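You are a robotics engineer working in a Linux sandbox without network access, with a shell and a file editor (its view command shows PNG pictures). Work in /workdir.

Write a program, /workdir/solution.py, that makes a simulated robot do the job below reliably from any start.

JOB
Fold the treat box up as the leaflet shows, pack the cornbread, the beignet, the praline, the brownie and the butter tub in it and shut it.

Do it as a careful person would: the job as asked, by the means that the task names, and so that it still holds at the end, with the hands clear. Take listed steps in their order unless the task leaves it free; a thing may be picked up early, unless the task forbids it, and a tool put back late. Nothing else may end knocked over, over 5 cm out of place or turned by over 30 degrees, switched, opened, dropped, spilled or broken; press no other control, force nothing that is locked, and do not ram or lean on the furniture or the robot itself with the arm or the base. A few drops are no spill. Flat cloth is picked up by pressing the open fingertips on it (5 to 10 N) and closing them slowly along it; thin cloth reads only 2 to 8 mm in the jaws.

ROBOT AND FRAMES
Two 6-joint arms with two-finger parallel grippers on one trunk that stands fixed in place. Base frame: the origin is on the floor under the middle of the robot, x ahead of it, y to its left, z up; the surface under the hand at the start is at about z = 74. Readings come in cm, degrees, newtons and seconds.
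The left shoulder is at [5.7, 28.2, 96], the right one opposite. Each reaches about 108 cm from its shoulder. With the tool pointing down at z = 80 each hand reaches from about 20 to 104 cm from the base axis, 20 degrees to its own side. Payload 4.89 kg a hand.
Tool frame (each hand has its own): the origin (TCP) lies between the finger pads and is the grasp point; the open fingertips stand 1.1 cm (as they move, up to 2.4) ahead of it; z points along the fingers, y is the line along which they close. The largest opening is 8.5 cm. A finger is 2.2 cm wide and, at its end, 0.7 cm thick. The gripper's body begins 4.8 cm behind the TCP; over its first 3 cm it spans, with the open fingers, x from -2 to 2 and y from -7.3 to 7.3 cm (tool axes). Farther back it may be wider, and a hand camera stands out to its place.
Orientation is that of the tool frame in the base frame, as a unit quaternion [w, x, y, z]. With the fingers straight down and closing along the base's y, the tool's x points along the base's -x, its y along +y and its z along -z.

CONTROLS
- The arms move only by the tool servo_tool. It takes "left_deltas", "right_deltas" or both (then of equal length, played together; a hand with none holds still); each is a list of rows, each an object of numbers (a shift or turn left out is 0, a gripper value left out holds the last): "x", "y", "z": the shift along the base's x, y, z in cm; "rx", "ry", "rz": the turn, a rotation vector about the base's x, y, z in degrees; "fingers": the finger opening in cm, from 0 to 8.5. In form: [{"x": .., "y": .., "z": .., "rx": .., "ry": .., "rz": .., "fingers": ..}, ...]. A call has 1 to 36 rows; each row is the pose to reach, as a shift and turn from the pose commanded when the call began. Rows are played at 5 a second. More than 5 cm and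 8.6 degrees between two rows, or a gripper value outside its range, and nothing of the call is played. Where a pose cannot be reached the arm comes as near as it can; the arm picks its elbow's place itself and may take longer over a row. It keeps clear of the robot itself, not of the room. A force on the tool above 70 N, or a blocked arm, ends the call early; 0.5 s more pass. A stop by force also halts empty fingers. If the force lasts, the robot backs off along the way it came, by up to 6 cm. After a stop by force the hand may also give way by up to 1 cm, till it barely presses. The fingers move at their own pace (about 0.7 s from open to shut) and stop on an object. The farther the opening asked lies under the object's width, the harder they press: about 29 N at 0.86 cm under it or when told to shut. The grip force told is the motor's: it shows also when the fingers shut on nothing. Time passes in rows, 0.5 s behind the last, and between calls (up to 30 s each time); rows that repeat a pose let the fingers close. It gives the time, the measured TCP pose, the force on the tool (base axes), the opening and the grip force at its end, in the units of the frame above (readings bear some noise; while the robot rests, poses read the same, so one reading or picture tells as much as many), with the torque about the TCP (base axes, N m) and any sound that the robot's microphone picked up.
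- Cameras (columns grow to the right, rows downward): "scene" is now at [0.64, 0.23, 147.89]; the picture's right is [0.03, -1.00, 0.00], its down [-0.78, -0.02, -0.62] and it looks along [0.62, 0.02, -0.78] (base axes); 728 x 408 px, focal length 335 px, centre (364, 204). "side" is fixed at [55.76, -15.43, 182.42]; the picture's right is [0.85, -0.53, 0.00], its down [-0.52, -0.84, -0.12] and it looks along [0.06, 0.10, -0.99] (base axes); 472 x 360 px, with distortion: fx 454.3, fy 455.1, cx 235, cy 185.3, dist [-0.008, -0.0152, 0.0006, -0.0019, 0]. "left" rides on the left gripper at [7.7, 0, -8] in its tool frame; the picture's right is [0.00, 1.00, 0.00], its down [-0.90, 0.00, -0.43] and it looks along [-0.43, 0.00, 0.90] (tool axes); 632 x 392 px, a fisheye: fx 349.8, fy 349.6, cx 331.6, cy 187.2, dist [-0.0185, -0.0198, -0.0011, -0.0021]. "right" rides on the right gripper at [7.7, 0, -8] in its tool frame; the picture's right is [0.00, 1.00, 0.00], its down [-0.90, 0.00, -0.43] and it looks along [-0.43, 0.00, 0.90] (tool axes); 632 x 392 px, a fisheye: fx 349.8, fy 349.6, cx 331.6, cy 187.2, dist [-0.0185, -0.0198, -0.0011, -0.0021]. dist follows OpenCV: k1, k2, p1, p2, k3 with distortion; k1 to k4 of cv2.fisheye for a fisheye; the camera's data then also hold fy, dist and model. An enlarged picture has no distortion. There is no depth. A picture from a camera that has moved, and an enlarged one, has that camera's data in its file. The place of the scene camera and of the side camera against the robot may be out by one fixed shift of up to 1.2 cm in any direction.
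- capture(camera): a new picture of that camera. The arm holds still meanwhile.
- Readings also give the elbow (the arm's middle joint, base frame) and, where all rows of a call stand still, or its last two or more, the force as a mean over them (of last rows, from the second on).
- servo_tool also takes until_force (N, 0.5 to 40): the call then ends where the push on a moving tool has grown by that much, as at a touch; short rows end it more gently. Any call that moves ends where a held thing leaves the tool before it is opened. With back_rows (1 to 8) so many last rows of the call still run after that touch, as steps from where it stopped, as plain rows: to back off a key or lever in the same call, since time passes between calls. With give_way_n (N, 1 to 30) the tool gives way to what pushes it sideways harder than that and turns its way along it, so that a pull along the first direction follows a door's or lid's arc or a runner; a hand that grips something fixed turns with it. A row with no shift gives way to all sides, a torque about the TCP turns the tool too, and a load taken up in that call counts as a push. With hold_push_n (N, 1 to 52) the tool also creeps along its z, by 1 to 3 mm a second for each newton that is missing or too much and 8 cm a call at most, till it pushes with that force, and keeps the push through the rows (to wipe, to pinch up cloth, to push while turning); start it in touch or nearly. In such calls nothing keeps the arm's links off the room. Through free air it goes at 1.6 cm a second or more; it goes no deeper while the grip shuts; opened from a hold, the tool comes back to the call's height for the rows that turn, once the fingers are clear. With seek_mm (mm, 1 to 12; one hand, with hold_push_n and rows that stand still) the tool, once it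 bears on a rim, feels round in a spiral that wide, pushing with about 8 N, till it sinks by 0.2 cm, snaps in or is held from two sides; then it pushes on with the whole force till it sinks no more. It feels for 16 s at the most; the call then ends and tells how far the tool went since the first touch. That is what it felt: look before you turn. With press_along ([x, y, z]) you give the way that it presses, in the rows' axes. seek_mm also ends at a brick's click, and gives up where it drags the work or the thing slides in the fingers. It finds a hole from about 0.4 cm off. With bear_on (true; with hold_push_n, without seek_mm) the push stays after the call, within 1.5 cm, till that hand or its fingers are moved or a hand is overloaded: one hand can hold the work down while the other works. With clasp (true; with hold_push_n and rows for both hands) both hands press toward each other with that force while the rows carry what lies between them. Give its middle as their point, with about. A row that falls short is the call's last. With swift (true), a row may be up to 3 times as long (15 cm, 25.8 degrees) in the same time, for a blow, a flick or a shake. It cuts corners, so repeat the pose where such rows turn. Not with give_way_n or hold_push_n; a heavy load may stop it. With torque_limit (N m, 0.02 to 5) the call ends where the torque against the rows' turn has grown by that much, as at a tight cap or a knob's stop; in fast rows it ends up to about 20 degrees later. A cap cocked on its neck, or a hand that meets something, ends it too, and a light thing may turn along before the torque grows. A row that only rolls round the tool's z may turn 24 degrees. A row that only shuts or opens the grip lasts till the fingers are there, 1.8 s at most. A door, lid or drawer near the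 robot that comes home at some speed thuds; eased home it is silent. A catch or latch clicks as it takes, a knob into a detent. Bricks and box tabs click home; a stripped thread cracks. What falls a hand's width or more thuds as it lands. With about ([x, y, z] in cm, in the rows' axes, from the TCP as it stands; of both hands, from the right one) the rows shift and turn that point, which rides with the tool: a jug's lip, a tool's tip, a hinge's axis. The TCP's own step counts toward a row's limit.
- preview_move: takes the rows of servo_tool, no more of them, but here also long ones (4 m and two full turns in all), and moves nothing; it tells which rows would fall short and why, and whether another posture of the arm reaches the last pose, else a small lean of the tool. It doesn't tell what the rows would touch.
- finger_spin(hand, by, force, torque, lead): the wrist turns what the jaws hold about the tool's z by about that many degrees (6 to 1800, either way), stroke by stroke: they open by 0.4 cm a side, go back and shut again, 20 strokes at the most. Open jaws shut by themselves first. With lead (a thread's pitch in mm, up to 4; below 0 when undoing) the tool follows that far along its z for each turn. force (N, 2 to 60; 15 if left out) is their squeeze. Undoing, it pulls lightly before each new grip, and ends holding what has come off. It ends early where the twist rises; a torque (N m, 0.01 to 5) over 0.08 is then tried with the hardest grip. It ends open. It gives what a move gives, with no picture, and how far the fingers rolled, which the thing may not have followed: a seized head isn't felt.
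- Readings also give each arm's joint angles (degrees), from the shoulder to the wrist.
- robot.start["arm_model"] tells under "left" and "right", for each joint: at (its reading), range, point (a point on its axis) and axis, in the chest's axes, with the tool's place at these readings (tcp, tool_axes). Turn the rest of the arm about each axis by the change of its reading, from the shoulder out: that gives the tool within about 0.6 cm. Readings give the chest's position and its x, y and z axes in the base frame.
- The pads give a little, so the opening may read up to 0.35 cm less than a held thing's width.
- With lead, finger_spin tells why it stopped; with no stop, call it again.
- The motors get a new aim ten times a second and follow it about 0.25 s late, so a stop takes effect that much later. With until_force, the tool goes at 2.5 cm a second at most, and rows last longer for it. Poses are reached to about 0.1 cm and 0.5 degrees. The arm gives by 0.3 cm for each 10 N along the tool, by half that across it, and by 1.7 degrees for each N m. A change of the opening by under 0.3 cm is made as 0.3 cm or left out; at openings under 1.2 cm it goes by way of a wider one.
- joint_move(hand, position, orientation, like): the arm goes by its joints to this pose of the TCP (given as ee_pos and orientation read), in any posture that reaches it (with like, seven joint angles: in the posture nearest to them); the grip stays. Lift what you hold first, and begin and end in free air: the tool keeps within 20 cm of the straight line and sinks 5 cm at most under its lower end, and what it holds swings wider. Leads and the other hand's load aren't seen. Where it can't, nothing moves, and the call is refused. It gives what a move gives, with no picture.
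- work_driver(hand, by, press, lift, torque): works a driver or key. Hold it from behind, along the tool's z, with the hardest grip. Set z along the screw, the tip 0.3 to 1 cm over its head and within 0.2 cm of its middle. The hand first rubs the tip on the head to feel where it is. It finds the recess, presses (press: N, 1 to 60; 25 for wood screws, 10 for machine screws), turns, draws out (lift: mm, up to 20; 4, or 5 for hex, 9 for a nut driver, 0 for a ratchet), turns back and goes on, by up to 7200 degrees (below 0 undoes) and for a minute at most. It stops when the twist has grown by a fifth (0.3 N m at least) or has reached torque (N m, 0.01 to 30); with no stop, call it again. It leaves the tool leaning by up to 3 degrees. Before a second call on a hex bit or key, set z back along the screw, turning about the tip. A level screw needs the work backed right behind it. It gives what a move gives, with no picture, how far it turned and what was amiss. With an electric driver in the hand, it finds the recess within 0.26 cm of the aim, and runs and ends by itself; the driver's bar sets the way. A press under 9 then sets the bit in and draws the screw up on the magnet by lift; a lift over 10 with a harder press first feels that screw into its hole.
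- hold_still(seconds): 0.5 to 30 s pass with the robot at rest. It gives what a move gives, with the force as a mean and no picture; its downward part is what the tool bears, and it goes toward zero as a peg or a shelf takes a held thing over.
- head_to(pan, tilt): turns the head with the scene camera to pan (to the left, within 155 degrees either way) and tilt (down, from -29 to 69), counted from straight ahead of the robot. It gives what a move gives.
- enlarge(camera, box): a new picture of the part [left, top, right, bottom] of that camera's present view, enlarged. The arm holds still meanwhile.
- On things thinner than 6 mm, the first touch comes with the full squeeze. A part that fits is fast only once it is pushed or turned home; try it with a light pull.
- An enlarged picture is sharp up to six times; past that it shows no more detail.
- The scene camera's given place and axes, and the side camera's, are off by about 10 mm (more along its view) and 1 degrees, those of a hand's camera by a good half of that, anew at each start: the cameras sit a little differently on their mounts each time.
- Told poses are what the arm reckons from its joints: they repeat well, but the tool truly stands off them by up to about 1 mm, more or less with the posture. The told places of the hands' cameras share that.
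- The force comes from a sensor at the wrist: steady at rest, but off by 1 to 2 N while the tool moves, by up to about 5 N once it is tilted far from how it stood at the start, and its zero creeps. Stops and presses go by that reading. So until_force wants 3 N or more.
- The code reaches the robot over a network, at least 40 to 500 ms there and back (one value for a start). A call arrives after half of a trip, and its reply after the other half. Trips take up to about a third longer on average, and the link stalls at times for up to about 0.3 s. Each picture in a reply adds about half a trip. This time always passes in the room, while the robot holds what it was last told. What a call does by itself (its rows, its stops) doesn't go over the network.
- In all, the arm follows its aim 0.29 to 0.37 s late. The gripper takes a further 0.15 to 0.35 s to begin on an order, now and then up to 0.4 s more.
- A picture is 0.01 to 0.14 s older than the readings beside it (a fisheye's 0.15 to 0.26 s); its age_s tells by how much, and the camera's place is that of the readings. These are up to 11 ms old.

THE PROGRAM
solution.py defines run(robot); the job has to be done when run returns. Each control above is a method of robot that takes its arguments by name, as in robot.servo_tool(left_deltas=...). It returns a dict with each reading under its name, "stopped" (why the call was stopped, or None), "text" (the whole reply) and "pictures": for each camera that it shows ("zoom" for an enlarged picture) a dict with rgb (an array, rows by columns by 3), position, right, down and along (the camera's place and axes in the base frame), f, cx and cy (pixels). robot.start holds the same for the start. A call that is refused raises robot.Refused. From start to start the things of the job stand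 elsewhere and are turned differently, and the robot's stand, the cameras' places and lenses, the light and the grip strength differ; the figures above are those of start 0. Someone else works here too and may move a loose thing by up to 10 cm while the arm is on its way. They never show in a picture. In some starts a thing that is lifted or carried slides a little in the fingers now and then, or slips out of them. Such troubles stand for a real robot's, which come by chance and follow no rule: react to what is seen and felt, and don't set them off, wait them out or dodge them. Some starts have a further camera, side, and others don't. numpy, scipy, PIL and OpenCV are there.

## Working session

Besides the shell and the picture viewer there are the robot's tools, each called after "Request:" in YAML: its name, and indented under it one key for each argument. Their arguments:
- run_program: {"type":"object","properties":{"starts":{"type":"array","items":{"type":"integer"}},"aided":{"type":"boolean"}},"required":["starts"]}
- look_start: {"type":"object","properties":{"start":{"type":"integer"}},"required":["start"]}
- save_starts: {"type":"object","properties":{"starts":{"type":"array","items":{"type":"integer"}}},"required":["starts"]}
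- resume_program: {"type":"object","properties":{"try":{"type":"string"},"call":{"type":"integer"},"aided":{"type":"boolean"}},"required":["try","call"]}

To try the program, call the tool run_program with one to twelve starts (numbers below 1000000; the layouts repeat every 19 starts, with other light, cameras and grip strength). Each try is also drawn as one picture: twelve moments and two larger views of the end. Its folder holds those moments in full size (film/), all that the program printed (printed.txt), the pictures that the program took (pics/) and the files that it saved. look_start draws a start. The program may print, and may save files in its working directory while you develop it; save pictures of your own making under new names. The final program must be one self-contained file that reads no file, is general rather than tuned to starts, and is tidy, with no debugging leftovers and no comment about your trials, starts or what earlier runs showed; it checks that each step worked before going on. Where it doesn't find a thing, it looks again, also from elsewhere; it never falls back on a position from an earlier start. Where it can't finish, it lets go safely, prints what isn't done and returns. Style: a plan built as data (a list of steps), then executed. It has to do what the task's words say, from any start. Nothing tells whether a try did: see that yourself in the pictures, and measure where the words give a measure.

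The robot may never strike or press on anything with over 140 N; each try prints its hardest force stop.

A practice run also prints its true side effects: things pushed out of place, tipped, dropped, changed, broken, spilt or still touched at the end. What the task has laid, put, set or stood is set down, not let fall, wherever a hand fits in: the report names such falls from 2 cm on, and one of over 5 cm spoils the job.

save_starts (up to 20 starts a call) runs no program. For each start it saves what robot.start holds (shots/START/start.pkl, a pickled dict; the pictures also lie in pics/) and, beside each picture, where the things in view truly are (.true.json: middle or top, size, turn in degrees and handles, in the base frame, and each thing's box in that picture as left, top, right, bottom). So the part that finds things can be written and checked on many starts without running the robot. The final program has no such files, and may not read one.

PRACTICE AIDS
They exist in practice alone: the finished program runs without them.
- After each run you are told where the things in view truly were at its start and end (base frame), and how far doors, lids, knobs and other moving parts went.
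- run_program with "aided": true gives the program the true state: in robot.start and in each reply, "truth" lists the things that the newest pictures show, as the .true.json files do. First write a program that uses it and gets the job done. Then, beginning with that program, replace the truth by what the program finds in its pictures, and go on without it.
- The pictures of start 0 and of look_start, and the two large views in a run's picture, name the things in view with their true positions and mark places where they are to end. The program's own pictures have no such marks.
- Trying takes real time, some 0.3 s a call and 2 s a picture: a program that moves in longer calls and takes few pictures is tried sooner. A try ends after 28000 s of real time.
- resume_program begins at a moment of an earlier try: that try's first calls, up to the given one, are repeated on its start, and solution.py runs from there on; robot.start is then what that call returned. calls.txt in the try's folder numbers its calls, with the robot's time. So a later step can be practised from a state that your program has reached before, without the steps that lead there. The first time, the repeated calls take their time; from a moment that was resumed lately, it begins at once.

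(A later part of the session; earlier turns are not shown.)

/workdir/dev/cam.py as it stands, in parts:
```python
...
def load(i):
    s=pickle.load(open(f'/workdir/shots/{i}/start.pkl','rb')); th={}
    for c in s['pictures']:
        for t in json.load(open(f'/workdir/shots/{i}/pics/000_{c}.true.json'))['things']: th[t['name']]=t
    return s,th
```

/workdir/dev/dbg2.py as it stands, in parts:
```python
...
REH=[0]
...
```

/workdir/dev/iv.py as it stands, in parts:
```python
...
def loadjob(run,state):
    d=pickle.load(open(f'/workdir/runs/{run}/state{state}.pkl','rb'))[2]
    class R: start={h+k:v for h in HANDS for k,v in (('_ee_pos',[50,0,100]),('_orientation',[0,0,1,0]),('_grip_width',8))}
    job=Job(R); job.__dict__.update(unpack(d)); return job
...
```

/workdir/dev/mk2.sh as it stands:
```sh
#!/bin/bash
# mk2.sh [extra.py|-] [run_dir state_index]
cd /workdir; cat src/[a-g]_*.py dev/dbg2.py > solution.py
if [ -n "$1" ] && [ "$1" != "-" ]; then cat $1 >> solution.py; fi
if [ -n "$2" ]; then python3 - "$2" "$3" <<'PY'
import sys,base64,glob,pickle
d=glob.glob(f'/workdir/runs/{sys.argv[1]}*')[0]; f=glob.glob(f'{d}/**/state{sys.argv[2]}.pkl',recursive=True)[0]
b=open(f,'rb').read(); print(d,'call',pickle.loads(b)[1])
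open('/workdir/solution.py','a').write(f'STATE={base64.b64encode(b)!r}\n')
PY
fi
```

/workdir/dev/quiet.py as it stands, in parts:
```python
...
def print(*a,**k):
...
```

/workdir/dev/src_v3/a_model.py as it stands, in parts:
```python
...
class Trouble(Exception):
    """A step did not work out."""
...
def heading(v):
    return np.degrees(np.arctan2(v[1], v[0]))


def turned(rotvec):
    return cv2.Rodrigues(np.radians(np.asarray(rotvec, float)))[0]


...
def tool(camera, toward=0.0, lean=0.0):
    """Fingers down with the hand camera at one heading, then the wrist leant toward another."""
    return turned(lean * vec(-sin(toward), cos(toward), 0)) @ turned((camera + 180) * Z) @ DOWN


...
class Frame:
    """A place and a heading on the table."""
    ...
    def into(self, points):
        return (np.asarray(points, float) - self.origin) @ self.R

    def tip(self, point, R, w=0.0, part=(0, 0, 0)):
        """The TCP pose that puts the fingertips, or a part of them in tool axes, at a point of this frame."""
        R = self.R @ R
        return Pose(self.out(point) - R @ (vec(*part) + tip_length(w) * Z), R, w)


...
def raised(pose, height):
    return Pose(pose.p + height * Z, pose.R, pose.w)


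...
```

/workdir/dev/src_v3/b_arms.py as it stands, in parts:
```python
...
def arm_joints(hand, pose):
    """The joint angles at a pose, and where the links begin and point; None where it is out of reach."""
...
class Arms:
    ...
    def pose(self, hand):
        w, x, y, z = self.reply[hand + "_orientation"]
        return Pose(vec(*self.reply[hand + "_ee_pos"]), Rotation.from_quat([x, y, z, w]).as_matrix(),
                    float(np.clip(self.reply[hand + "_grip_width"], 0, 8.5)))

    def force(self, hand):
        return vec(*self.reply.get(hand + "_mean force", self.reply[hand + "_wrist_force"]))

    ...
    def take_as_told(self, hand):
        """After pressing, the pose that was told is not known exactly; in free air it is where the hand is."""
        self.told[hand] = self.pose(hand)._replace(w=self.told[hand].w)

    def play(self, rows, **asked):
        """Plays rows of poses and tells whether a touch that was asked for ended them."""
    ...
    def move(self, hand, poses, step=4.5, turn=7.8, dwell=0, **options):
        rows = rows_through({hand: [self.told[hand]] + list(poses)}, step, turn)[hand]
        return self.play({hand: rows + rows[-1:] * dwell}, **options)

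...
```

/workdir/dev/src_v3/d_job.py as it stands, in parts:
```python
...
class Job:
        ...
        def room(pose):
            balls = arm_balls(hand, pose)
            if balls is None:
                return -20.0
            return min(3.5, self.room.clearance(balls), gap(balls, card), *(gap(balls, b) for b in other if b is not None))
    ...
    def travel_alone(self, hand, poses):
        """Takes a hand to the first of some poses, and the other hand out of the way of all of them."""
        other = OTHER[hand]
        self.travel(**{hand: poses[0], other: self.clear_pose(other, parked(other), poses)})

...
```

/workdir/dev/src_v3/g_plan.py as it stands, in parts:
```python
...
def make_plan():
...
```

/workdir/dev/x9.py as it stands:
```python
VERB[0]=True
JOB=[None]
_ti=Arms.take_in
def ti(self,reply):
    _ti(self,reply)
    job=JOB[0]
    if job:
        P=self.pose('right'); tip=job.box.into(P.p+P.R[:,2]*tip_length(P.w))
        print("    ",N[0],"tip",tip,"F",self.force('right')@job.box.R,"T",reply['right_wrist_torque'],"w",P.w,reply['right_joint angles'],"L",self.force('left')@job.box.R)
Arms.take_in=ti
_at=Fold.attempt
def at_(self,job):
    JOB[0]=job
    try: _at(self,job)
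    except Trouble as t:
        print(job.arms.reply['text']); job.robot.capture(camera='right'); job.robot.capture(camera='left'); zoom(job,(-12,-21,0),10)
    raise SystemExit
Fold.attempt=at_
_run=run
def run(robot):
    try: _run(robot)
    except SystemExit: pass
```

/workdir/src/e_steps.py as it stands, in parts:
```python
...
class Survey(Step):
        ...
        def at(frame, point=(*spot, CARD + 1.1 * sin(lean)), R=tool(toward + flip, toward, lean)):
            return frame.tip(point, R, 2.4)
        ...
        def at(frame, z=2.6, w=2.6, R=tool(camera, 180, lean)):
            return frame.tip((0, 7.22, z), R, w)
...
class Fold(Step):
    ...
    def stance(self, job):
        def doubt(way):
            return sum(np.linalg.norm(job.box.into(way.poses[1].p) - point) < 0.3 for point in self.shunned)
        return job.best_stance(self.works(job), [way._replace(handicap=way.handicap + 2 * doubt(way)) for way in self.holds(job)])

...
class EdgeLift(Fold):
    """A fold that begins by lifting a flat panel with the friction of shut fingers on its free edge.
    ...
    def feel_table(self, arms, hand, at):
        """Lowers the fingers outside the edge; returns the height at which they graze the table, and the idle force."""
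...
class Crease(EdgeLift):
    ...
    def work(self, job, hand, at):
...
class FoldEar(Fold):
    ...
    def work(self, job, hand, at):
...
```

```bash
cd /workdir; for d in runs/08[168]*; do echo -n "$d: "; (cat $d/full.txt 2>/dev/null || cat $d/printed.txt) | grep "goal \[" | grep -v off | tr -d '\n'; python3 - $d <<'E'
import sys,pickle
d=pickle.load(open(sys.argv[1]+'/state13.pkl','rb'))[2] if __import__('os').path.exists(sys.argv[1]+'/state13.pkl') else None
print('  ',d and (d['box'][1].round(1),round(d['box'][2]),d['room'][1][1].round(1),d['room'][1][2]))
E
done; grep -l "passed its limit" runs/*/printed.txt
```

```text
runs/081_start39:    goal [ 20.   -51.57] 10   goal [ 17.   -35.93] 10   (array([ 36.8, -14. ,  74. ]), 10, array([20., 22., 74.]), 0.0)
runs/081_start42:    goal [ 17.   -42.19] 10   goal [ 14.   -32.72] 20   (array([ 38. , -18.5,  74. ]), 21, array([24.5, 14.5, 74. ]), 0.0)
runs/081_start43:    goal [ 17.  -42.9] 0   None
runs/081_start44:    goal [ 17.   -42.19] 10   goal [ 15.5  -31.58] 10   (array([ 39.8, -16.2,  74. ]), 11, array([24.5, 15.5, 74. ]), 0.0)
runs/081_start60:    goal [ 18.5  -42.19] 10   goal [ 21.5  -41.27] 0   goal [ 17.   -41.27] 0   goal [ 14.   -32.73] 20   (array([ 33.3, -12.4,  74. ]), 20, array([19.5, 20.5, 74. ]), 0.0)
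runs/081_start78:    goal [ 18.5  -42.19] -10   goal [ 23.   -41.27] 0   goal [ 17.   -41.27] 0   goal [ 12.5  -33.42] 30   (array([ 31.5, -23.5,  74. ]), 30, array([19., 10., 74.]), 0.0)
runs/086_start46:    goal [ 17.   -41.27] 0   goal [ 20.   -30.22] 0   (array([39.6, -5.4, 74. ]), 0, array([19.5, 25. , 74. ]), 0.0)
runs/086_start47:    goal [ 17.   -41.27] 0   goal [ 17.   -30.19] 0   (array([41.5, -3.1, 74. ]), 0, array([24.5, 27. , 74. ]), 0.0)
runs/086_start49:    goal [ 20.   -49.47] 10   goal [ 17.   -33.86] 10   (array([ 35.9, -14.1,  74. ]), 11, array([19.5, 20. , 74. ]), 0.0)
runs/086_start51:    goal [ 17.   -41.27] 0   goal [ 17.   -41.27] 0   goal [ 20.   -31.62] -10   (array([ 44.5, -15.1,  74. ]), -10, array([24.5, 16.5, 74. ]), 0.0)
runs/086_start62:    goal [ 17.   -42.33] 0   goal [ 17.   -32.67] -10   (array([ 65.7, -12.6,  74. ]), -11, array([49. , 20.5, 74. ]), -0.5)
runs/086_start69:    goal [ 18.5  -43.34] 10   goal [ 14.   -33.82] 20   (array([ 33.1, -12.8,  74. ]), 21, array([19., 21., 74.]), 0.5)
runs/088_start52:    goal [ 17.   -43.05] 0   goal [ 17.   -31.94] 0   (array([41.5, -6.4, 74. ]), 0, array([24.5, 25.5, 74. ]), 0.0)
runs/088_start53:    goal [ 18.5  -42.19] 10   goal [ 14.   -32.67] 20   (array([ 33.4, -12.3,  74. ]), 20, array([19.5, 20.5, 74. ]), 0.0)
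runs/088_start54:    goal [ 18.5  -42.95] 10   goal [ 21.5  -42.02] 0   goal [ 17.   -42.02] 0   goal [ 14.   -33.39] 20   (array([ 33.4, -13. ,  74. ]), 20, array([19.5, 20.5, 74. ]), 0.0)
runs/088_start55:    goal [ 17.   -41.27] 0   goal [ 17.  -30.2] 0   (array([41.7, -6.2, 74. ]), 0, array([24.5, 24. , 74. ]), 0.0)
runs/088_start75:    goal [ 20.   -50.63] 10   goal [ 17.   -34.88] 10   (array([ 36.8, -13.1,  74. ]), 10, array([20.5, 22. , 74. ]), -1.0)
runs/088_start76:    goal [ 11.   -41.27] 0   goal [ 12.5  -33.86] -40   (array([67.8, -8.4, 74. ]), 4, array([35. ,  7.1, 74. ]), 44.5)
runs/013_start9/printed.txt
runs/014_start5/printed.txt
runs/023_start5/printed.txt
runs/055_start3/printed.txt
runs/057_start3/printed.txt
runs/059_start21/printed.txt
runs/086_start47/printed.txt
runs/087_start47/printed.txt
runs/088_start52/printed.txt
runs/088_start55/printed.txt
runs/089_start52/printed.txt
```

```bash
cd /workdir; cat >> dev/x9.py <<'E'
def boe(self,arms,hand,at,height,idle,force):
    print('height',height)
    for e in np.arange(0.7,-0.01,-0.1):
        arms.move(hand,[at(self.length+e,height)],dwell=3)
    raise Trouble('x')
EdgeLift.bear_on_edge=boe
E
sed -i "s/print(job.arms.reply\['text'\]); //" dev/x9.py; dev/mk2.sh dev/x9.py 088_start52 13
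```

```text
/workdir/runs/088_start52 call 288
```

Request:
resume_program:
  try: "088_start52"
  call: 288
  aided: true

```text
start 52: the program ran to its end; ended at 610 s after 22 calls; force stops 0; side effects: treat box lid is still touched; picture: runs/090_start52/film.png
truly, at the start (base frame, cm): treat box middle [40.4, -17.8, 74.1], turned 151.0 degrees; cornbread middle [32.8, 25.8, 75.9], turned -88.0 degrees; treat box inside top [40.3, -17.9, 74.2], turned 151.0 degrees; beignet middle [32.3, 9.8, 76.0], turned -89.0 degrees; praline middle [40.9, 21.5, 75.7], turned -72.0 degrees; brownie middle [32.5, 17.8, 75.8], turned -98.0 degrees; butter tub middle [40.6, 13.6, 75.9], turned -92.0 degrees; treat box left front ear middle [55.2, -14.4, 74.1], turned to -0.0 degrees (shut 90.0, open 0.0); box leaflet middle [56.9, 25.5, 87.3], turned -90.0 degrees; treat box inner wall middle [48.2, -3.8, 74.1], turned to -0.0 degrees (shut 90.0, open 0.0); treat box wall top middle [46.8, -6.3, 74.1], turned to -0.0 degrees (shut 90.0, open 0.0); treat box left side middle [50.3, -23.3, 74.1], turned to -0.0 degrees (shut 90.0, open 0.0); treat box front wall middle [45.4, -8.9, 74.1], turned to -0.0 degrees (shut 90.0, open 0.0); door lever middle [72.2, 71.1, 102.1], turned to -0.0 degrees (shut 0.0, open 40.0); treat box left back ear middle [45.3, -32.1, 74.1], turned to 0.0 degrees (shut 90.0, open 0.0); treat box right front ear middle [35.5, -3.4, 74.1], turned to -0.0 degrees (shut 90.0, open 0.0)
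truly, at the end (base frame, cm): treat box middle [41.5, -6.5, 74.1], turned 180.0 degrees; cornbread middle [32.8, 25.8, 75.9], turned -88.0 degrees; treat box inside top [41.5, -6.6, 74.2], turned 180.0 degrees; beignet middle [32.3, 9.8, 76.0], turned -89.0 degrees; praline middle [40.9, 21.5, 75.7], turned -72.0 degrees; brownie middle [32.5, 17.8, 75.8], turned -98.0 degrees; butter tub middle [40.6, 13.6, 75.9], turned -92.0 degrees; treat box right lid wing middle [31.1, -26.8, 74.1], turned to 0.3 degrees (shut 90.0, open 0.0); treat box lid middle [41.4, -26.5, 74.1], turned to 0.1 degrees (shut 90.0, open 0.0); treat box back wall middle [41.5, -16.7, 74.1], turned to -0.1 degrees (shut 90.0, open 0.0); treat box left lid wing middle [49.4, -26.9, 76.2], turned to 98.7 degrees (shut 90.0, open 0.0); treat box left back ear middle [47.2, -13.7, 76.7], turned to 91.1 degrees (shut 90.0, open 0.0); treat box right back ear middle [35.8, -13.6, 76.7], turned to 90.8 degrees (shut 90.0, open 0.0); treat box lid flap middle [41.4, -35.8, 74.1], turned to 0.1 degrees (shut 90.0, open 0.0); treat box left side middle [50.1, -6.5, 76.8], turned to 91.3 degrees (shut 90.0, open 0.0); treat box right side middle [33.0, -6.4, 76.8], turned to 91.1 degrees (shut 90.0, open 0.0)
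truly, parts that move: treat box left front ear turns from 90 (shut) to 0 (open) degrees: -0 at the start, -0 to -0 on the way, -0 at the end; treat box inner wall turns from 90 (shut) to 0 (open) degrees: -0 at the start, -0 to 91.1 on the way, 91.1 at the end; treat box wall top turns from 90 (shut) to 0 (open) degrees: -0 at the start, -0 to 88.2 on the way, 88.2 at the end; treat box left side turns from 90 (shut) to 0 (open) degrees: -0 at the start, -0 to 91.3 on the way, 91.3 at the end; treat box front wall turns from 90 (shut) to 0 (open) degrees: -0 at the start, -0 to 89.5 on the way, 89.5 at the end; door lever turns from 0 (shut) to 40 (open) degrees: -0 at the start, -0 to -0 on the way, -0 at the end; treat box left back ear turns from 90 (shut) to 0 (open) degrees: 0 at the start, 0 to 91.1 on the way, 91.1 at the end; treat box right front ear turns from 90 (shut) to 0 (open) degrees: -0 at the start, -0 to 89.6 on the way, 89.6 at the end
13 fold up the near wing #288 t578
   stance 1.4 right cam180 lean13@0 hold [  2. -17.] cam-90 lean38@90
     289 tip [-14.96 -21.42   8.39] F [0.16 0.3  1.32] T [-0.01, 0.02, 0.03] w 0.0 [1.8, -16.8, 0.0, 148.6, 119.2, 89.5, 2.2] L [ 0.66 -0.92  1.09]
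     290 tip [-14.96 -21.42   8.39] F [0.3 0.4 1.5] T [-0.05, 0.01, 0.03] w 0.0 [1.8, -16.8, 0.0, 148.6, 119.2, 89.5, 2.2] L [ 0.61 -1.1   0.6 ]
     291 tip [-14.95 -21.42   8.39] F [-0.3  0.3  1.3] T [-0.03, -0.07, 0.04] w 0.0 [1.8, -16.8, 0.0, 148.6, 119.2, 89.5, 2.2] L [ 0.7 -0.9  1.6]
     292 tip [-14.98 -21.4    8.41] F [0.19 0.22 1.34] T [0.01, 0.01, 0.02] w 0.0 [1.8, -16.8, 0.0, 148.6, 119.2, 89.5, 2.2] L [-1.31  0.96 15.62]
     295 tip [-14.92 -21.41   1.02] F [0.29 0.77 1.44] T [-0.04, -0.02, 0.03] w 0.0 [1.8, 0.0, 0.0, 154.3, 141.7, 89.5, 2.2] L [-1.84  0.78 19.59]
     296 tip [-14.88 -21.35   0.46] F [0.02 0.35 1.47] T [0.0, -0.05, 0.01] w 0.0 [1.9, 1.7, 0.0, 154.5, 143.6, 89.5, 2.3] L [-1.61  0.86 19.64]
     297 tip [-14.91 -21.42   0.3 ] F [-0.06  0.25  1.4 ] T [-0.03, -0.06, 0.05] w 0.0 [1.8, 2.1, 0.0, 154.7, 144.2, 89.5, 2.2] L [-1.56  0.79 19.64]
     298 tip [-14.83 -21.39   0.2 ] F [ 0.47 -0.21  3.64] T [-0.01, -0.11, 0.02] w 0.0 [1.9, 2.4, 0.0, 154.7, 144.5, 89.5, 2.2] L [-1.55  0.78 19.62]
height -0.208
     299 tip [-14.84 -21.39   0.2 ] F [ 1.04 -0.34  3.91] T [0.0, -0.13, 0.02] w 0.0 [1.9, 2.4, 0.0, 154.7, 144.5, 89.5, 2.2] L [-1.51  0.74 19.62]
     300 tip [-14.76 -21.35   0.23] F [-0.26  0.04  1.63] T [0.02, -0.07, 0.03] w 0.0 [1.9, 2.5, 0.0, 154.5, 144.4, 89.5, 2.3] L [-1.47  0.74 19.57]
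     301 tip [-14.69 -21.42   0.22] F [-1.23  0.92  4.09] T [0.03, -0.05, 0.04] w 0.0 [1.7, 2.6, 0.0, 154.4, 144.4, 89.5, 2.1] L [-1.43  0.57 19.47]
     302 tip [-14.61 -21.38   0.24] F [-0.4   0.2   1.33] T [0.02, -0.12, 0.02] w 0.0 [1.8, 2.7, 0.0, 154.3, 144.3, 89.5, 2.2] L [-1.46  0.73 19.6 ]
     303 tip [-14.55 -21.36   0.22] F [-1.43 -0.46  4.04] T [-0.06, -0.12, 0.02] w 0.0 [1.9, 2.8, 0.0, 154.2, 144.3, 89.5, 2.3] L [-1.32  0.57 19.47]
     304 tip [-14.37 -21.4    0.24] F [-0.01  0.2   1.71] T [-0.01, -0.04, 0.0] w 0.0 [1.7, 2.9, 0.0, 154.0, 144.3, 89.5, 2.1] L [-1.46  0.59 19.54]
     305 tip [-14.3  -21.42   0.21] F [-1.18 -0.56  4.63] T [0.0, -0.05, -0.01] w 0.0 [1.8, 3.1, 0.0, 153.9, 144.3, 89.5, 2.2] L [-1.31  0.54 19.44]
     306 tip [-14.22 -21.38   0.24] F [0.02 0.29 1.8 ] T [-0.06, -0.07, 0.01] w 0.0 [1.8, 3.1, 0.0, 153.8, 144.3, 89.5, 2.2] L [-1.43  0.56 19.53]
```

```bash
cd /workdir; cat > dev/x9.py <<'E'
def lift(self,arms,hand,at,path,ajar):
    L=self.length
    for name,step,dh,dx in [('orig',0.3,0,0),('orig',0.3,0,0),('slow',0.15,0,0),('slow',0.15,0,0),('high',0.3,0.3,0),('out',0.3,0,1),('orig',0.3,0,0),('slow',0.1,0,0),('out2',0.3,0,0.5),('orig',0.3,0,0)]:
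        at2=lambda o,h: at(o+dx,h)
        h,idle=self.feel_table(arms,hand,at2)
        try:
            arms.move(hand,[at2(L+0.6,h+dh),at2(L,h+dh)],step=step,dwell=2); r='ok'
        except Trouble: r='STOP'
        P=arms.pose(hand)
        print(name,round(h,2),r,P.p,arms.force(hand),arms.reply['right_wrist_force'])
        arms.move(hand,[at2(L+0.7,1)])
    raise SystemExit
EdgeLift.lift=lift
_run=run
def run(robot):
    try: _run(robot)
    except SystemExit: pass
E
dev/mk2.sh dev/x9.py 088_start52 13
```

```text
/workdir/runs/088_start52 call 288
```

Request:
resume_program:
  try: "088_start52"
  call: 288

```text
start 52: the program ran to its end; ended at 748 s after 102 calls; force stops 1, the hardest at 70 N; side effects: treat box lid is still touched; picture: runs/091_start52/film.png
truly, at the start (base frame, cm): treat box middle [40.4, -17.8, 74.1], turned 151.0 degrees; cornbread middle [32.8, 25.8, 75.9], turned -88.0 degrees; treat box inside top [40.3, -17.9, 74.2], turned 151.0 degrees; beignet middle [32.3, 9.8, 76.0], turned -89.0 degrees; praline middle [40.9, 21.5, 75.7], turned -72.0 degrees; brownie middle [32.5, 17.8, 75.8], turned -98.0 degrees; butter tub middle [40.6, 13.6, 75.9], turned -92.0 degrees; treat box left front ear middle [55.2, -14.4, 74.1], turned to -0.0 degrees (shut 90.0, open 0.0); box leaflet middle [56.9, 25.5, 87.3], turned -90.0 degrees; treat box inner wall middle [48.2, -3.8, 74.1], turned to -0.0 degrees (shut 90.0, open 0.0); treat box wall top middle [46.8, -6.3, 74.1], turned to -0.0 degrees (shut 90.0, open 0.0); treat box left side middle [50.3, -23.3, 74.1], turned to -0.0 degrees (shut 90.0, open 0.0); treat box front wall middle [45.4, -8.9, 74.1], turned to -0.0 degrees (shut 90.0, open 0.0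); door lever middle [72.2, 71.1, 102.1], turned to -0.0 degrees (shut 0.0, open 40.0); treat box left back ear middle [45.3, -32.1, 74.1], turned to 0.0 degrees (shut 90.0, open 0.0); treat box right front ear middle [35.5, -3.4, 74.1], turned to -0.0 degrees (shut 90.0, open 0.0)
truly, at the end (base frame, cm): treat box middle [41.6, -6.5, 74.1], turned 180.0 degrees; cornbread middle [32.8, 25.8, 75.9], turned -88.0 degrees; treat box inside top [41.6, -6.7, 74.2], turned 180.0 degrees; beignet middle [32.3, 9.8, 76.0], turned -89.0 degrees; praline middle [40.9, 21.5, 75.7], turned -72.0 degrees; brownie middle [32.5, 17.8, 75.8], turned -98.0 degrees; butter tub middle [40.6, 13.6, 75.9], turned -92.0 degrees; treat box right lid wing middle [31.1, -26.8, 74.1], turned to 0.3 degrees (shut 90.0, open 0.0); treat box lid middle [41.5, -26.5, 74.1], turned to 0.1 degrees (shut 90.0, open 0.0); treat box back wall middle [41.5, -16.7, 74.1], turned to -0.1 degrees (shut 90.0, open 0.0); treat box left lid wing middle [49.4, -26.9, 76.2], turned to 98.6 degrees (shut 90.0, open 0.0); treat box left back ear middle [47.2, -13.8, 76.7], turned to 91.0 degrees (shut 90.0, open 0.0); treat box right back ear middle [35.9, -13.7, 76.7], turned to 90.7 degrees (shut 90.0, open 0.0); treat box lid flap middle [41.4, -35.9, 74.1], turned to 0.1 degrees (shut 90.0, open 0.0); treat box left side middle [50.2, -6.6, 76.8], turned to 91.3 degrees (shut 90.0, open 0.0); treat box right side middle [33.1, -6.5, 76.8], turned to 91.0 degrees (shut 90.0, open 0.0)
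truly, parts that move: treat box left front ear turns from 90 (shut) to 0 (open) degrees: -0 at the start, -0 to -0 on the way, -0 at the end; treat box inner wall turns from 90 (shut) to 0 (open) degrees: -0 at the start, -0 to 91.1 on the way, 91.1 at the end; treat box wall top turns from 90 (shut) to 0 (open) degrees: -0 at the start, -0 to 88.2 on the way, 88.2 at the end; treat box left side turns from 90 (shut) to 0 (open) degrees: -0 at the start, -0 to 91.3 on the way, 91.3 at the end; treat box front wall turns from 90 (shut) to 0 (open) degrees: -0 at the start, -0 to 89.5 on the way, 89.5 at the end; door lever turns from 0 (shut) to 40 (open) degrees: -0 at the start, -0 to -0 on the way, -0 at the end; treat box left back ear turns from 90 (shut) to 0 (open) degrees: 0 at the start, 0 to 91.1 on the way, 91 at the end; treat box right front ear turns from 90 (shut) to 0 (open) degrees: -0 at the start, -0 to 89.6 on the way, 89.6 at the end
13 fold up the near wing #288 t578
orig -0.18 ok [ 27.8  -27.75  76.58] [-0.05  0.2   5.13] [0.8, 0.0, 4.0]
orig -0.16 ok [ 27.8  -27.74  76.56] [ 0.03 -0.07  3.11] [0.4, -0.3, 2.2]
slow -0.2 ok [ 27.76 -27.73  76.57] [0.01 0.14 4.63] [-0.1, 0.3, 4.7]
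slow -0.16 ok [ 27.77 -27.78  76.57] [-1.51  0.32  4.92] [-1.7, 0.4, 4.8]
high -0.18 ok [ 27.79 -27.74  76.84] [-0.36 -0.14  1.69] [-0.4, 0.0, 1.7]
   ! 328 ['stopped in row 4 (right hand): the force on the tool passed its limit at 70 N (the readings are from after the', 'stopped in row 4 (right hand): the force on the tool passed its limit at 70 N (the reading']
  a move ended early (stopped in row 4 (right hand): the force on the tool passed its limit at 70 N (the readings are from after the stop); the commanded pose is now the measured one)
   saw ? m1.00/686 nw0
orig -0.03 ok [ 27.82 -27.83  76.58] [-0.25  0.33  1.91] [-0.1, 0.2, 1.6]
orig -0.03 ok [ 27.82 -27.79  76.61] [-0.01  0.17  1.88] [-0.1, 0.1, 2.1]
slow 0.01 ok [ 27.81 -27.83  76.61] [0.19 0.18 2.16] [0.2, 0.1, 2.0]
slow -0.05 ok [ 27.79 -27.81  76.62] [-0.22 -0.08  1.78] [-0.1, 0.4, 1.8]
high -0.0 ok [ 27.78 -27.84  76.92] [-0.28 -0.1   1.92] [-0.3, -0.3, 1.7]
out -0.04 ok [ 26.79 -27.8   76.59] [-1.01  0.55  3.98] [-0.9, 0.4, 3.8]
orig -0.03 ok [ 27.81 -27.81  76.6 ] [-0.27 -0.3   1.75] [-0.3, -0.1, 2.0]
slow -0.02 ok [ 27.8  -27.8   76.62] [-0.04 -0.26  1.45] [0.1, -0.3, 1.4]
out2 -0.05 ok [ 27.28 -27.83  76.59] [0.31 0.05 1.75] [0.4, 0.2, 1.8]
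orig -0.04 ok [ 27.76 -27.78  76.61] [-0.26  0.28  1.44] [-0.3, 0.4, 1.4]
```

```bash
cd /workdir; cat > dev/x9.py <<'E'
def lift(self,arms,hand,at,path,ajar):
    L=self.length; rng=np.random.default_rng(1)
    h,idle=self.feel_table(arms,hand,at); arms.move(hand,[at(L+1,1)],dwell=2); 
    for name,yaw,shift in [('y0',0,(0,0,0)),('y3',3,(0,0,0)),('y0 far',0,(0,-22,0)),('y0',0,(0,0,0)),('y3',3,(0,0,0))]:
        def at2(o,z):
            P=at(o,z); return P._replace(p=P.p+shift,R=turned(yaw*Z)@P.R)
        n=0
        arms.move(hand,[raised(arms.told[hand],1.5),at2(L+2,2)])
        for k in range(5):
            arms.move(hand,[at2(L+2,0.8)],dwell=2); arms.take_as_told(hand)
            rows=[]
            for j in range(6):
                o=L+1.5+rng.uniform(0,0.6); rows+=[at2(o,0.1),at2(o,-0.15),at2(o,-0.15),at2(o,-0.15),at2(o-0.3,-0.15),at2(o-0.3,-0.15)]
            try: arms.play({hand:rows})
            except Trouble: n+=1
        print(name,'stops',n,arms.force(hand),arms.reply['right_joint angles'])
    raise SystemExit
EdgeLift.lift=lift
_run=run
def run(robot):
    try: _run(robot)
    except SystemExit: pass
E
dev/mk2.sh dev/x9.py 088_start52 13
```

```text
/workdir/runs/088_start52 call 288
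```

Request:
resume_program:
  try: "088_start52"
  call: 288

```text
start 52: the program ran to its end; ended at 999 s after 194 calls; force stops 54, the hardest at 70 N; side effects: treat box lid is still touched; picture: runs/092_start52/film.png
truly, at the start (base frame, cm): treat box middle [40.4, -17.8, 74.1], turned 151.0 degrees; cornbread middle [32.8, 25.8, 75.9], turned -88.0 degrees; treat box inside top [40.3, -17.9, 74.2], turned 151.0 degrees; beignet middle [32.3, 9.8, 76.0], turned -89.0 degrees; praline middle [40.9, 21.5, 75.7], turned -72.0 degrees; brownie middle [32.5, 17.8, 75.8], turned -98.0 degrees; butter tub middle [40.6, 13.6, 75.9], turned -92.0 degrees; treat box left front ear middle [55.2, -14.4, 74.1], turned to -0.0 degrees (shut 90.0, open 0.0); box leaflet middle [56.9, 25.5, 87.3], turned -90.0 degrees; treat box inner wall middle [48.2, -3.8, 74.1], turned to -0.0 degrees (shut 90.0, open 0.0); treat box wall top middle [46.8, -6.3, 74.1], turned to -0.0 degrees (shut 90.0, open 0.0); treat box left side middle [50.3, -23.3, 74.1], turned to -0.0 degrees (shut 90.0, open 0.0); treat box front wall middle [45.4, -8.9, 74.1], turned to -0.0 degrees (shut 90.0, open 0.0); door lever middle [72.2, 71.1, 102.1], turned to -0.0 degrees (shut 0.0, open 40.0); treat box left back ear middle [45.3, -32.1, 74.1], turned to 0.0 degrees (shut 90.0, open 0.0); treat box right front ear middle [35.5, -3.4, 74.1], turned to -0.0 degrees (shut 90.0, open 0.0)
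truly, at the end (base frame, cm): treat box middle [43.4, -6.8, 74.1], turned -177.0 degrees; cornbread middle [32.8, 25.8, 75.9], turned -88.0 degrees; treat box inside top [43.4, -7.0, 74.2], turned -177.0 degrees; beignet middle [32.3, 9.8, 76.0], turned -89.0 degrees; praline middle [40.9, 21.5, 75.7], turned -72.0 degrees; brownie middle [32.5, 17.8, 75.8], turned -98.0 degrees; butter tub middle [40.6, 13.6, 75.9], turned -92.0 degrees; treat box lid middle [44.4, -26.8, 74.1], turned to 0.0 degrees (shut 90.0, open 0.0); treat box back wall middle [43.9, -17.0, 74.1], turned to -0.0 degrees (shut 90.0, open 0.0); treat box right lid wing middle [34.0, -27.6, 74.1], turned to 0.3 degrees (shut 90.0, open 0.0); treat box left lid wing middle [52.3, -26.8, 76.2], turned to 98.5 degrees (shut 90.0, open 0.0); treat box left back ear middle [49.4, -13.7, 76.7], turned to 90.8 degrees (shut 90.0, open 0.0); treat box right back ear middle [38.1, -14.3, 76.7], turned to 90.6 degrees (shut 90.0, open 0.0); treat box lid flap middle [44.8, -36.2, 74.1], turned to 0.0 degrees (shut 90.0, open 0.0); treat box left side middle [51.9, -6.4, 76.8], turned to 91.2 degrees (shut 90.0, open 0.0); treat box right side middle [34.8, -7.3, 76.8], turned to 90.9 degrees (shut 90.0, open 0.0)
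truly, parts that move: treat box left front ear turns from 90 (shut) to 0 (open) degrees: -0 at the start, -0 to -0 on the way, -0 at the end; treat box inner wall turns from 90 (shut) to 0 (open) degrees: -0 at the start, -0 to 91.1 on the way, 91.1 at the end; treat box wall top turns from 90 (shut) to 0 (open) degrees: -0 at the start, -0 to 88.2 on the way, 88.2 at the end; treat box left side turns from 90 (shut) to 0 (open) degrees: -0 at the start, -0 to 91.3 on the way, 91.2 at the end; treat box front wall turns from 90 (shut) to 0 (open) degrees: -0 at the start, -0 to 89.5 on the way, 89.5 at the end; door lever turns from 0 (shut) to 40 (open) degrees: -0 at the start, -0 to -0 on the way, -0 at the end; treat box left back ear turns from 90 (shut) to 0 (open) degrees: 0 at the start, 0 to 91.1 on the way, 90.8 at the end; treat box right front ear turns from 90 (shut) to 0 (open) degrees: -0 at the start, -0 to 89.6 on the way, 89.6 at the end
fter th', 'stopped in row 11 (right hand): the force on the tool passed its limit at 70 N (the readin']
y0 far stops 3 [ 0.8 -1.1  2.7] [-47.5, 3.5, 0.0, 156.2, 151.1, 99.8, -48.3]
   ! 463 ['stopped in row 5 (right hand): the force on the tool passed its limit at 70 N (the readings are from after the', 'stopped in row 5 (right hand): the force on the tool passed its limit at 70 N (the reading']
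   ! 465 ['stopped in row 16 (right hand): the force on the tool passed its limit at 70 N (the readings are from after th', 'stopped in row 16 (right hand): the force on the tool passed its limit at 70 N (the readin']
   ! 467 ['stopped in row 5 (right hand): the force on the tool passed its limit at 70 N (the readings are from after the', 'stopped in row 5 (right hand): the force on the tool passed its limit at 70 N (the reading']
   ! 469 ['stopped in row 6 (right hand): the force on the tool passed its limit at 70 N (the readings are from after the', 'stopped in row 6 (right hand): the force on the tool passed its limit at 70 N (the reading']
   ! 471 ['stopped in row 7 (right hand): the force on the tool passed its limit at 70 N (the readings are from after the', 'stopped in row 7 (right hand): the force on the tool passed its limit at 70 N (the reading']
y0 stops 5 [0.6 0.4 3. ] [-3.3, 2.1, 0.0, 154.9, 144.0, 91.2, -4.8]
   ! 474 ['stopped in row 8 (right hand): the force on the tool passed its limit at 70 N (the readings are from after the', 'stopped in row 8 (right hand): the force on the tool passed its limit at 70 N (the reading']
   ! 476 ['stopped in row 5 (right hand): the force on the tool passed its limit at 70 N (the readings are from after the', 'stopped in row 5 (right hand): the force on the tool passed its limit at 70 N (the reading']
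   ! 478 ['stopped in row 7 (right hand): the force on the tool passed its limit at 70 N (the readings are from after the', 'stopped in row 7 (right hand): the force on the tool passed its limit at 70 N (the reading']
   ! 480 ['stopped in row 14 (right hand): the force on the tool passed its limit at 70 N (the readings are from after th', 'stopped in row 14 (right hand): the force on the tool passed its limit at 70 N (the readin']
   ! 482 ['stopped in row 28 (right hand): the force on the tool passed its limit at 70 N (the readings are from after th', 'stopped in row 28 (right hand): the force on the tool passed its limit at 70 N (the readin']
y3 stops 5 [-0.9  0.1  3.2] [-2.9, 2.1, 0.0, 154.8, 144.0, 91.7, -7.2]
```

```bash
cd /workdir; grep stops runs/092_start52/printed.txt | cut -c1-120 | head -12; cat > /tmp/q.py <<'E'
import sys; sys.argv=['x']; __name__='x'
exec(open('/workdir/dev/iv.py').read())
REH[0]=1
rows=[]
for d in sorted(glob.glob('/workdir/runs/08[168]_*')):
    run=d.split('/')[-1]
    for s in (3,13):
        if not os.path.exists(f'{d}/state{s}.pkl'): continue
        job=loadjob(run,s); st=make_plan()[s]; S=st.stance(job); P=S.work.poses[1]
        q=arm_joints(S.hand,P)[0]
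        rows.append((q[2],f"{run} {s} {S.hand} depth {job.room.table.into(P.p)[0]:.1f} p {P.p[:2]} q {q.round(0)} cam{heading(P.R[:,0]):.0f} room {S.room:.1f}"))
for r in sorted(rows)[::-1]: print(r[1])
E
python3 /tmp/q.py
```

```text
y0 stops 5 [ 0.  -0.4  2. ] [1.6, 1.1, 0.0, 155.9, 144.0, 89.5, 1.9]
y3 stops 5 [-13.5  -0.7  67.2] [2.2, 1.5, 0.0, 155.5, 143.9, 90.1, -0.5]
y0 stops 5 [0.4 0.  2.5] [-3.3, 1.0, 0.0, 156.0, 144.1, 90.9, -3.8]
y3 stops 5 [1.5 0.1 2. ] [-2.8, 1.5, 0.0, 155.5, 144.2, 91.4, -6.5]
y0 far stops 2 [-0.3  0.9  2. ] [-48.8, 2.4, 0.0, 157.3, 151.0, 99.8, -48.9]
y0 stops 3 [0.  0.2 1.5] [-3.4, 1.3, 0.0, 155.7, 144.1, 90.9, -4.2]
y0 stops 5 [-2.  -0.3  0.3] [-3.5, 1.6, 0.0, 155.2, 143.9, 91.0, -5.0]
y3 stops 5 [-0.2  0.2  2.6] [-2.6, 2.5, 0.0, 154.0, 143.4, 91.6, -7.3]
y0 far stops 3 [ 0.8 -1.1  2.7] [-47.5, 3.5, 0.0, 156.2, 151.1, 99.8, -48.3]
y0 stops 5 [0.6 0.4 3. ] [-3.3, 2.1, 0.0, 154.9, 144.0, 91.2, -4.8]
y3 stops 5 [-0.9  0.1  3.2] [-2.9, 2.1, 0.0, 154.8, 144.0, 91.7, -7.2]
086_start46 13 right depth 5.7 p [ 25.24 -26.93] q [  4.   1. 156. 144.  89.   4.] cam-180 room 1.1
081_start44 13 right depth 5.6 p [ 30.1 -42. ] q [-25.   3. 156. 148.  98. 145.] cam11 room 1.3
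081_start78 13 right depth 11.8 p [ 30.83 -51.05] q [-38.   6. 155. 157. 102. 112.] cam30 room 1.4
088_start52 13 right depth 2.5 p [ 27.   -27.81] q [  2.   2. 155. 144.  90.   2.] cam180 room 1.4
088_start55 13 right depth 2.7 p [ 27.21 -27.71] q [  2.   3. 154. 144.  90.   2.] cam180 room 1.4
086_start47 13 right depth 2.6 p [ 27.07 -26.59] q [  4.   3. 154. 144.  89.   4.] cam180 room 2.0
081_start42 13 right depth 8.4 p [ 32.89 -45.56] q [-28.   7. 152. 150. 100. 132.] cam21 room 2.0
086_start62 13 right depth -1.4 p [ 47.13 -32.95] q [ -7.  21. 128. 135.  89.   4.] cam169 room 2.0
088_start76 13 right depth -13.6 p [ 55.04 -32.8 ] q [ -4.  28. 114. 130.  92.  -8.] cam-176 room 2.0
086_start47 3 left depth 2.0 p [26.48 -9.42] q [  50.   31.  111.  133.   80. -132.] cam-1 room 2.0
086_start46 3 left depth 1.6 p [ 21.11 -12.41] q [  56.   32.  110.  135.   79. -123.] cam2 room 2.0
088_start52 3 left depth 1.3 p [ 25.8  -11.45] q [  52.   33.  107.  131.   81. -135.] cam-6 room 2.0
088_start55 3 left depth 1.6 p [ 26.13 -13.06] q [  52.   34.  105.  131.   80. -129.] cam-1 room 2.0
081_start60 3 left depth 2.5 p [ 22.05 -19.1 ] q [  58.   38.   99.  131.   78. -116.] cam7 room 2.0
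088_start76 3 right depth -4.4 p [ 63.88 -28.61] q [  3.  37.  99. 126.  98. 140.] cam44 room 2.0
088_start54 3 left depth 2.6 p [ 22.05 -19.59] q [  59.   38.   98.  131.   78. -116.] cam6 room 2.0
086_start69 3 left depth 2.5 p [ 21.88 -20.07] q [  59.   38.   98.  131.   78. -114.] cam8 room 2.0
088_start53 3 left depth 2.8 p [ 22.29 -20.59] q [  59.   39.   97.  131.   78. -110.] cam11 room 2.0
086_start51 3 left depth 2.0 p [ 26.53 -19.39] q [  56.   40.   94.  126.   80. -128.] cam-3 room 2.0
081_start44 3 left depth 0.8 p [ 25.28 -24.96] q [  59.   44.   87.  126.   78. -110.] cam12 room 2.0
081_start42 3 left depth 1.5 p [ 26.   -25.31] q [  58.   45.   85.  124.   78. -114.] cam8 room 2.0
081_start78 3 left depth 3.2 p [ 22.21 -25.19] q [  62.   44.   85.  121.   80. -127.] cam-8 room 0.7
088_start75 3 left depth 3.8 p [ 23.45 -26.52] q [  61.   45.   84.  125.   78. -112.] cam8 room 1.9
086_start49 3 left depth 3.9 p [ 23.43 -27.29] q [  61.   46.   84.  125.   78. -109.] cam11 room 1.9
081_start39 3 left depth 3.8 p [ 23.82 -27.76] q [  61.   46.   83.  125.   78. -108.] cam12 room 1.9
086_start62 3 left depth 1.9 p [ 50.56 -17.59] q [  40.   52.   70.  111.   82. -142.] cam-1 room 2.0
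081_start43 3 left depth 1.9 p [ 51.1  -17.61] q [  40.   52.   69.  111.   82. -142.] cam-1 room 2.0
088_start75 13 left depth 6.4 p [ 25.88 -34.74] q [ 62.  55.  65. 116.  78.  71.] cam-170 room 0.7
086_start49 13 left depth 6.0 p [ 25.45 -36.  ] q [ 63.  56.  62. 115.  78.  73.] cam-169 room 0.8
081_start39 13 left depth 6.1 p [ 26.12 -35.74] q [ 62.  56.  62. 115.  78.  72.] cam-170 room 0.8
086_start51 13 left depth 2.0 p [ 26.51 -33.66] q [ 62.  56.  62. 110.  80.  51.] cam170 room 1.0
088_start53 13 left depth 7.8 p [ 27.34 -37.4 ] q [ 62.  58.  59. 116.  77.  82.] cam-160 room 0.9
081_start60 13 left depth 7.6 p [ 27.1  -37.56] q [ 62.  58.  59. 115.  77.  82.] cam-160 room 0.7
086_start69 13 left depth 7.8 p [ 27.36 -38.04] q [ 62.  59.  58. 115.  77.  83.] cam-159 room 0.9
088_start54 13 left depth 7.8 p [ 27.27 -38.12] q [ 62.  59.  58. 115.  77.  82.] cam-160 room 0.9
```

```bash
cd /workdir; cat > dev/x9.py <<'E'
class Exp(Step):
  name='exp'
  def attempt(self,job):
    arms=job.arms; hand='right'; rng=np.random.default_rng(1)
    for x,y in [(26.5,-68),(30.5,-46),(36,-50),(33,-50),(26.5,-27.7)]:
        def at2(o,z): return Frame((x,y,74),0).tip((-o+1.1,0,z),tool(180,0,13),0.0,(-1.1,0,0))
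        n=0; F=[]
        job.travel_alone(hand,[at2(0,8)]); arms.move(hand,[at2(0,2)])
        for k in range(4):
            try:
                arms.move(hand,[at2(0,0.8)],dwell=2); arms.take_as_told(hand)
                rows=[]
                for j in range(4):
                    o=rng.uniform(0,0.6); rows+=[at2(o,0.1),at2(o,-0.15),at2(o,-0.15),at2(o,-0.15),at2(o-0.3,-0.15),at2(o-0.3,-0.15)]
                arms.play({hand:rows}); F.append(arms.force(hand)[2])
            except Trouble: n+=1
        builtins.print(x,y,'stops',n,np.round(F,1),arms.pose(hand).p,arms.reply['right_joint angles'])
        try: arms.move(hand,[at2(0,1),at2(0,8)])
        except Trouble: pass
    raise SystemExit
import builtins
def print(*a): pass
def edit_plan(plan): plan[13]=Exp(); return plan
_run=run
def run(robot):
    try: _run(robot)
    except SystemExit: pass
E
dev/mk2.sh dev/x9.py 088_start52 13
```

```text
/workdir/runs/088_start52 call 288
```

Request:
resume_program:
  try: "088_start52"
  call: 288

```text
start 52: the program ran to its end; ended at 712 s after 55 calls; force stops 9, the hardest at 70 N; side effects: none; picture: runs/093_start52/film.png
truly, at the start (base frame, cm): treat box middle [40.4, -17.8, 74.1], turned 151.0 degrees; cornbread middle [32.8, 25.8, 75.9], turned -88.0 degrees; treat box inside top [40.3, -17.9, 74.2], turned 151.0 degrees; beignet middle [32.3, 9.8, 76.0], turned -89.0 degrees; praline middle [40.9, 21.5, 75.7], turned -72.0 degrees; brownie middle [32.5, 17.8, 75.8], turned -98.0 degrees; butter tub middle [40.6, 13.6, 75.9], turned -92.0 degrees; treat box left front ear middle [55.2, -14.4, 74.1], turned to -0.0 degrees (shut 90.0, open 0.0); box leaflet middle [56.9, 25.5, 87.3], turned -90.0 degrees; treat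 box inner wall middle [48.2, -3.8, 74.1], turned to -0.0 degrees (shut 90.0, open 0.0); treat box wall top middle [46.8, -6.3, 74.1], turned to -0.0 degrees (shut 90.0, open 0.0); treat box left side middle [50.3, -23.3, 74.1], turned to -0.0 degrees (shut 90.0, open 0.0); treat box front wall middle [45.4, -8.9, 74.1], turned to -0.0 degrees (shut 90.0, open 0.0); door lever middle [72.2, 71.1, 102.1], turned to -0.0 degrees (shut 0.0, open 40.0); treat box left back ear middle [45.3, -32.1, 74.1], turned to 0.0 degrees (shut 90.0, open 0.0); treat box right front ear middle [35.5, -3.4, 74.1], turned to -0.0 degrees (shut 90.0, open 0.0)
truly, at the end (base frame, cm): treat box middle [41.5, -6.5, 74.1], turned 180.0 degrees; cornbread middle [32.8, 25.8, 75.9], turned -88.0 degrees; treat box inside top [41.5, -6.6, 74.2], turned 180.0 degrees; beignet middle [32.3, 9.8, 76.0], turned -89.0 degrees; praline middle [40.9, 21.5, 75.7], turned -72.0 degrees; brownie middle [32.5, 17.8, 75.8], turned -98.0 degrees; butter tub middle [40.6, 13.6, 75.9], turned -92.0 degrees; treat box right lid wing middle [31.1, -26.7, 74.1], turned to 0.3 degrees (shut 90.0, open 0.0); treat box lid middle [41.4, -26.4, 74.1], turned to 0.0 degrees (shut 90.0, open 0.0); treat box right back ear middle [35.8, -13.6, 76.7], turned to 90.8 degrees (shut 90.0, open 0.0); treat box lid flap middle [41.4, -35.8, 74.1], turned to 0.1 degrees (shut 90.0, open 0.0); treat box back wall middle [41.5, -16.6, 74.1], turned to -0.0 degrees (shut 90.0, open 0.0); treat box right side middle [33.0, -6.4, 76.8], turned to 91.1 degrees (shut 90.0, open 0.0); treat box left lid wing middle [49.4, -26.8, 76.2], turned to 98.7 degrees (shut 90.0, open 0.0); treat box left back ear middle [47.2, -13.7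, 76.7], turned to 91.1 degrees (shut 90.0, open 0.0); box leaflet middle [56.9, 25.5, 87.3], turned -90.0 degrees
truly, parts that move: treat box left front ear turns from 90 (shut) to 0 (open) degrees: -0 at the start, -0 to -0 on the way, -0 at the end; treat box inner wall turns from 90 (shut) to 0 (open) degrees: -0 at the start, -0 to 91.1 on the way, 91.1 at the end; treat box wall top turns from 90 (shut) to 0 (open) degrees: -0 at the start, -0 to 88.2 on the way, 88.2 at the end; treat box left side turns from 90 (shut) to 0 (open) degrees: -0 at the start, -0 to 91.3 on the way, 91.3 at the end; treat box front wall turns from 90 (shut) to 0 (open) degrees: -0 at the start, -0 to 89.5 on the way, 89.5 at the end; door lever turns from 0 (shut) to 40 (open) degrees: -0 at the start, -0 to -0 on the way, -0 at the end; treat box left back ear turns from 90 (shut) to 0 (open) degrees: 0 at the start, 0 to 91.1 on the way, 91.1 at the end; treat box right front ear turns from 90 (shut) to 0 (open) degrees: -0 at the start, -0 to 89.6 on the way, 89.6 at the end
26.5 -68 stops 0 [8.8 7.3 4.8 5.1] [ 27.13 -67.96  76.57] [-65.3, 13.4, 0.0, 144.1, 151.9, 102.1, -64.6]
30.5 -46 stops 3 [4.7] [ 30.84 -45.95  76.59] [-33.4, 4.0, 0.0, 153.9, 146.8, 97.2, -32.8]
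36 -50 stops 0 [ 9.8 10.5  5.2  5. ] [ 36.41 -50.    76.57] [-34.1, 11.0, 0.0, 144.4, 144.4, 97.1, -33.4]
33 -50 stops 2 [10.4  6.4] [ 33.87 -50.01  76.59] [-36.5, 8.6, 0.0, 148.4, 146.6, 97.8, -35.6]
26.5 -27.7 stops 4 [] [ 26.9  -27.69  76.59] [1.9, 2.4, 0.0, 154.4, 143.3, 89.5, 1.9]
```

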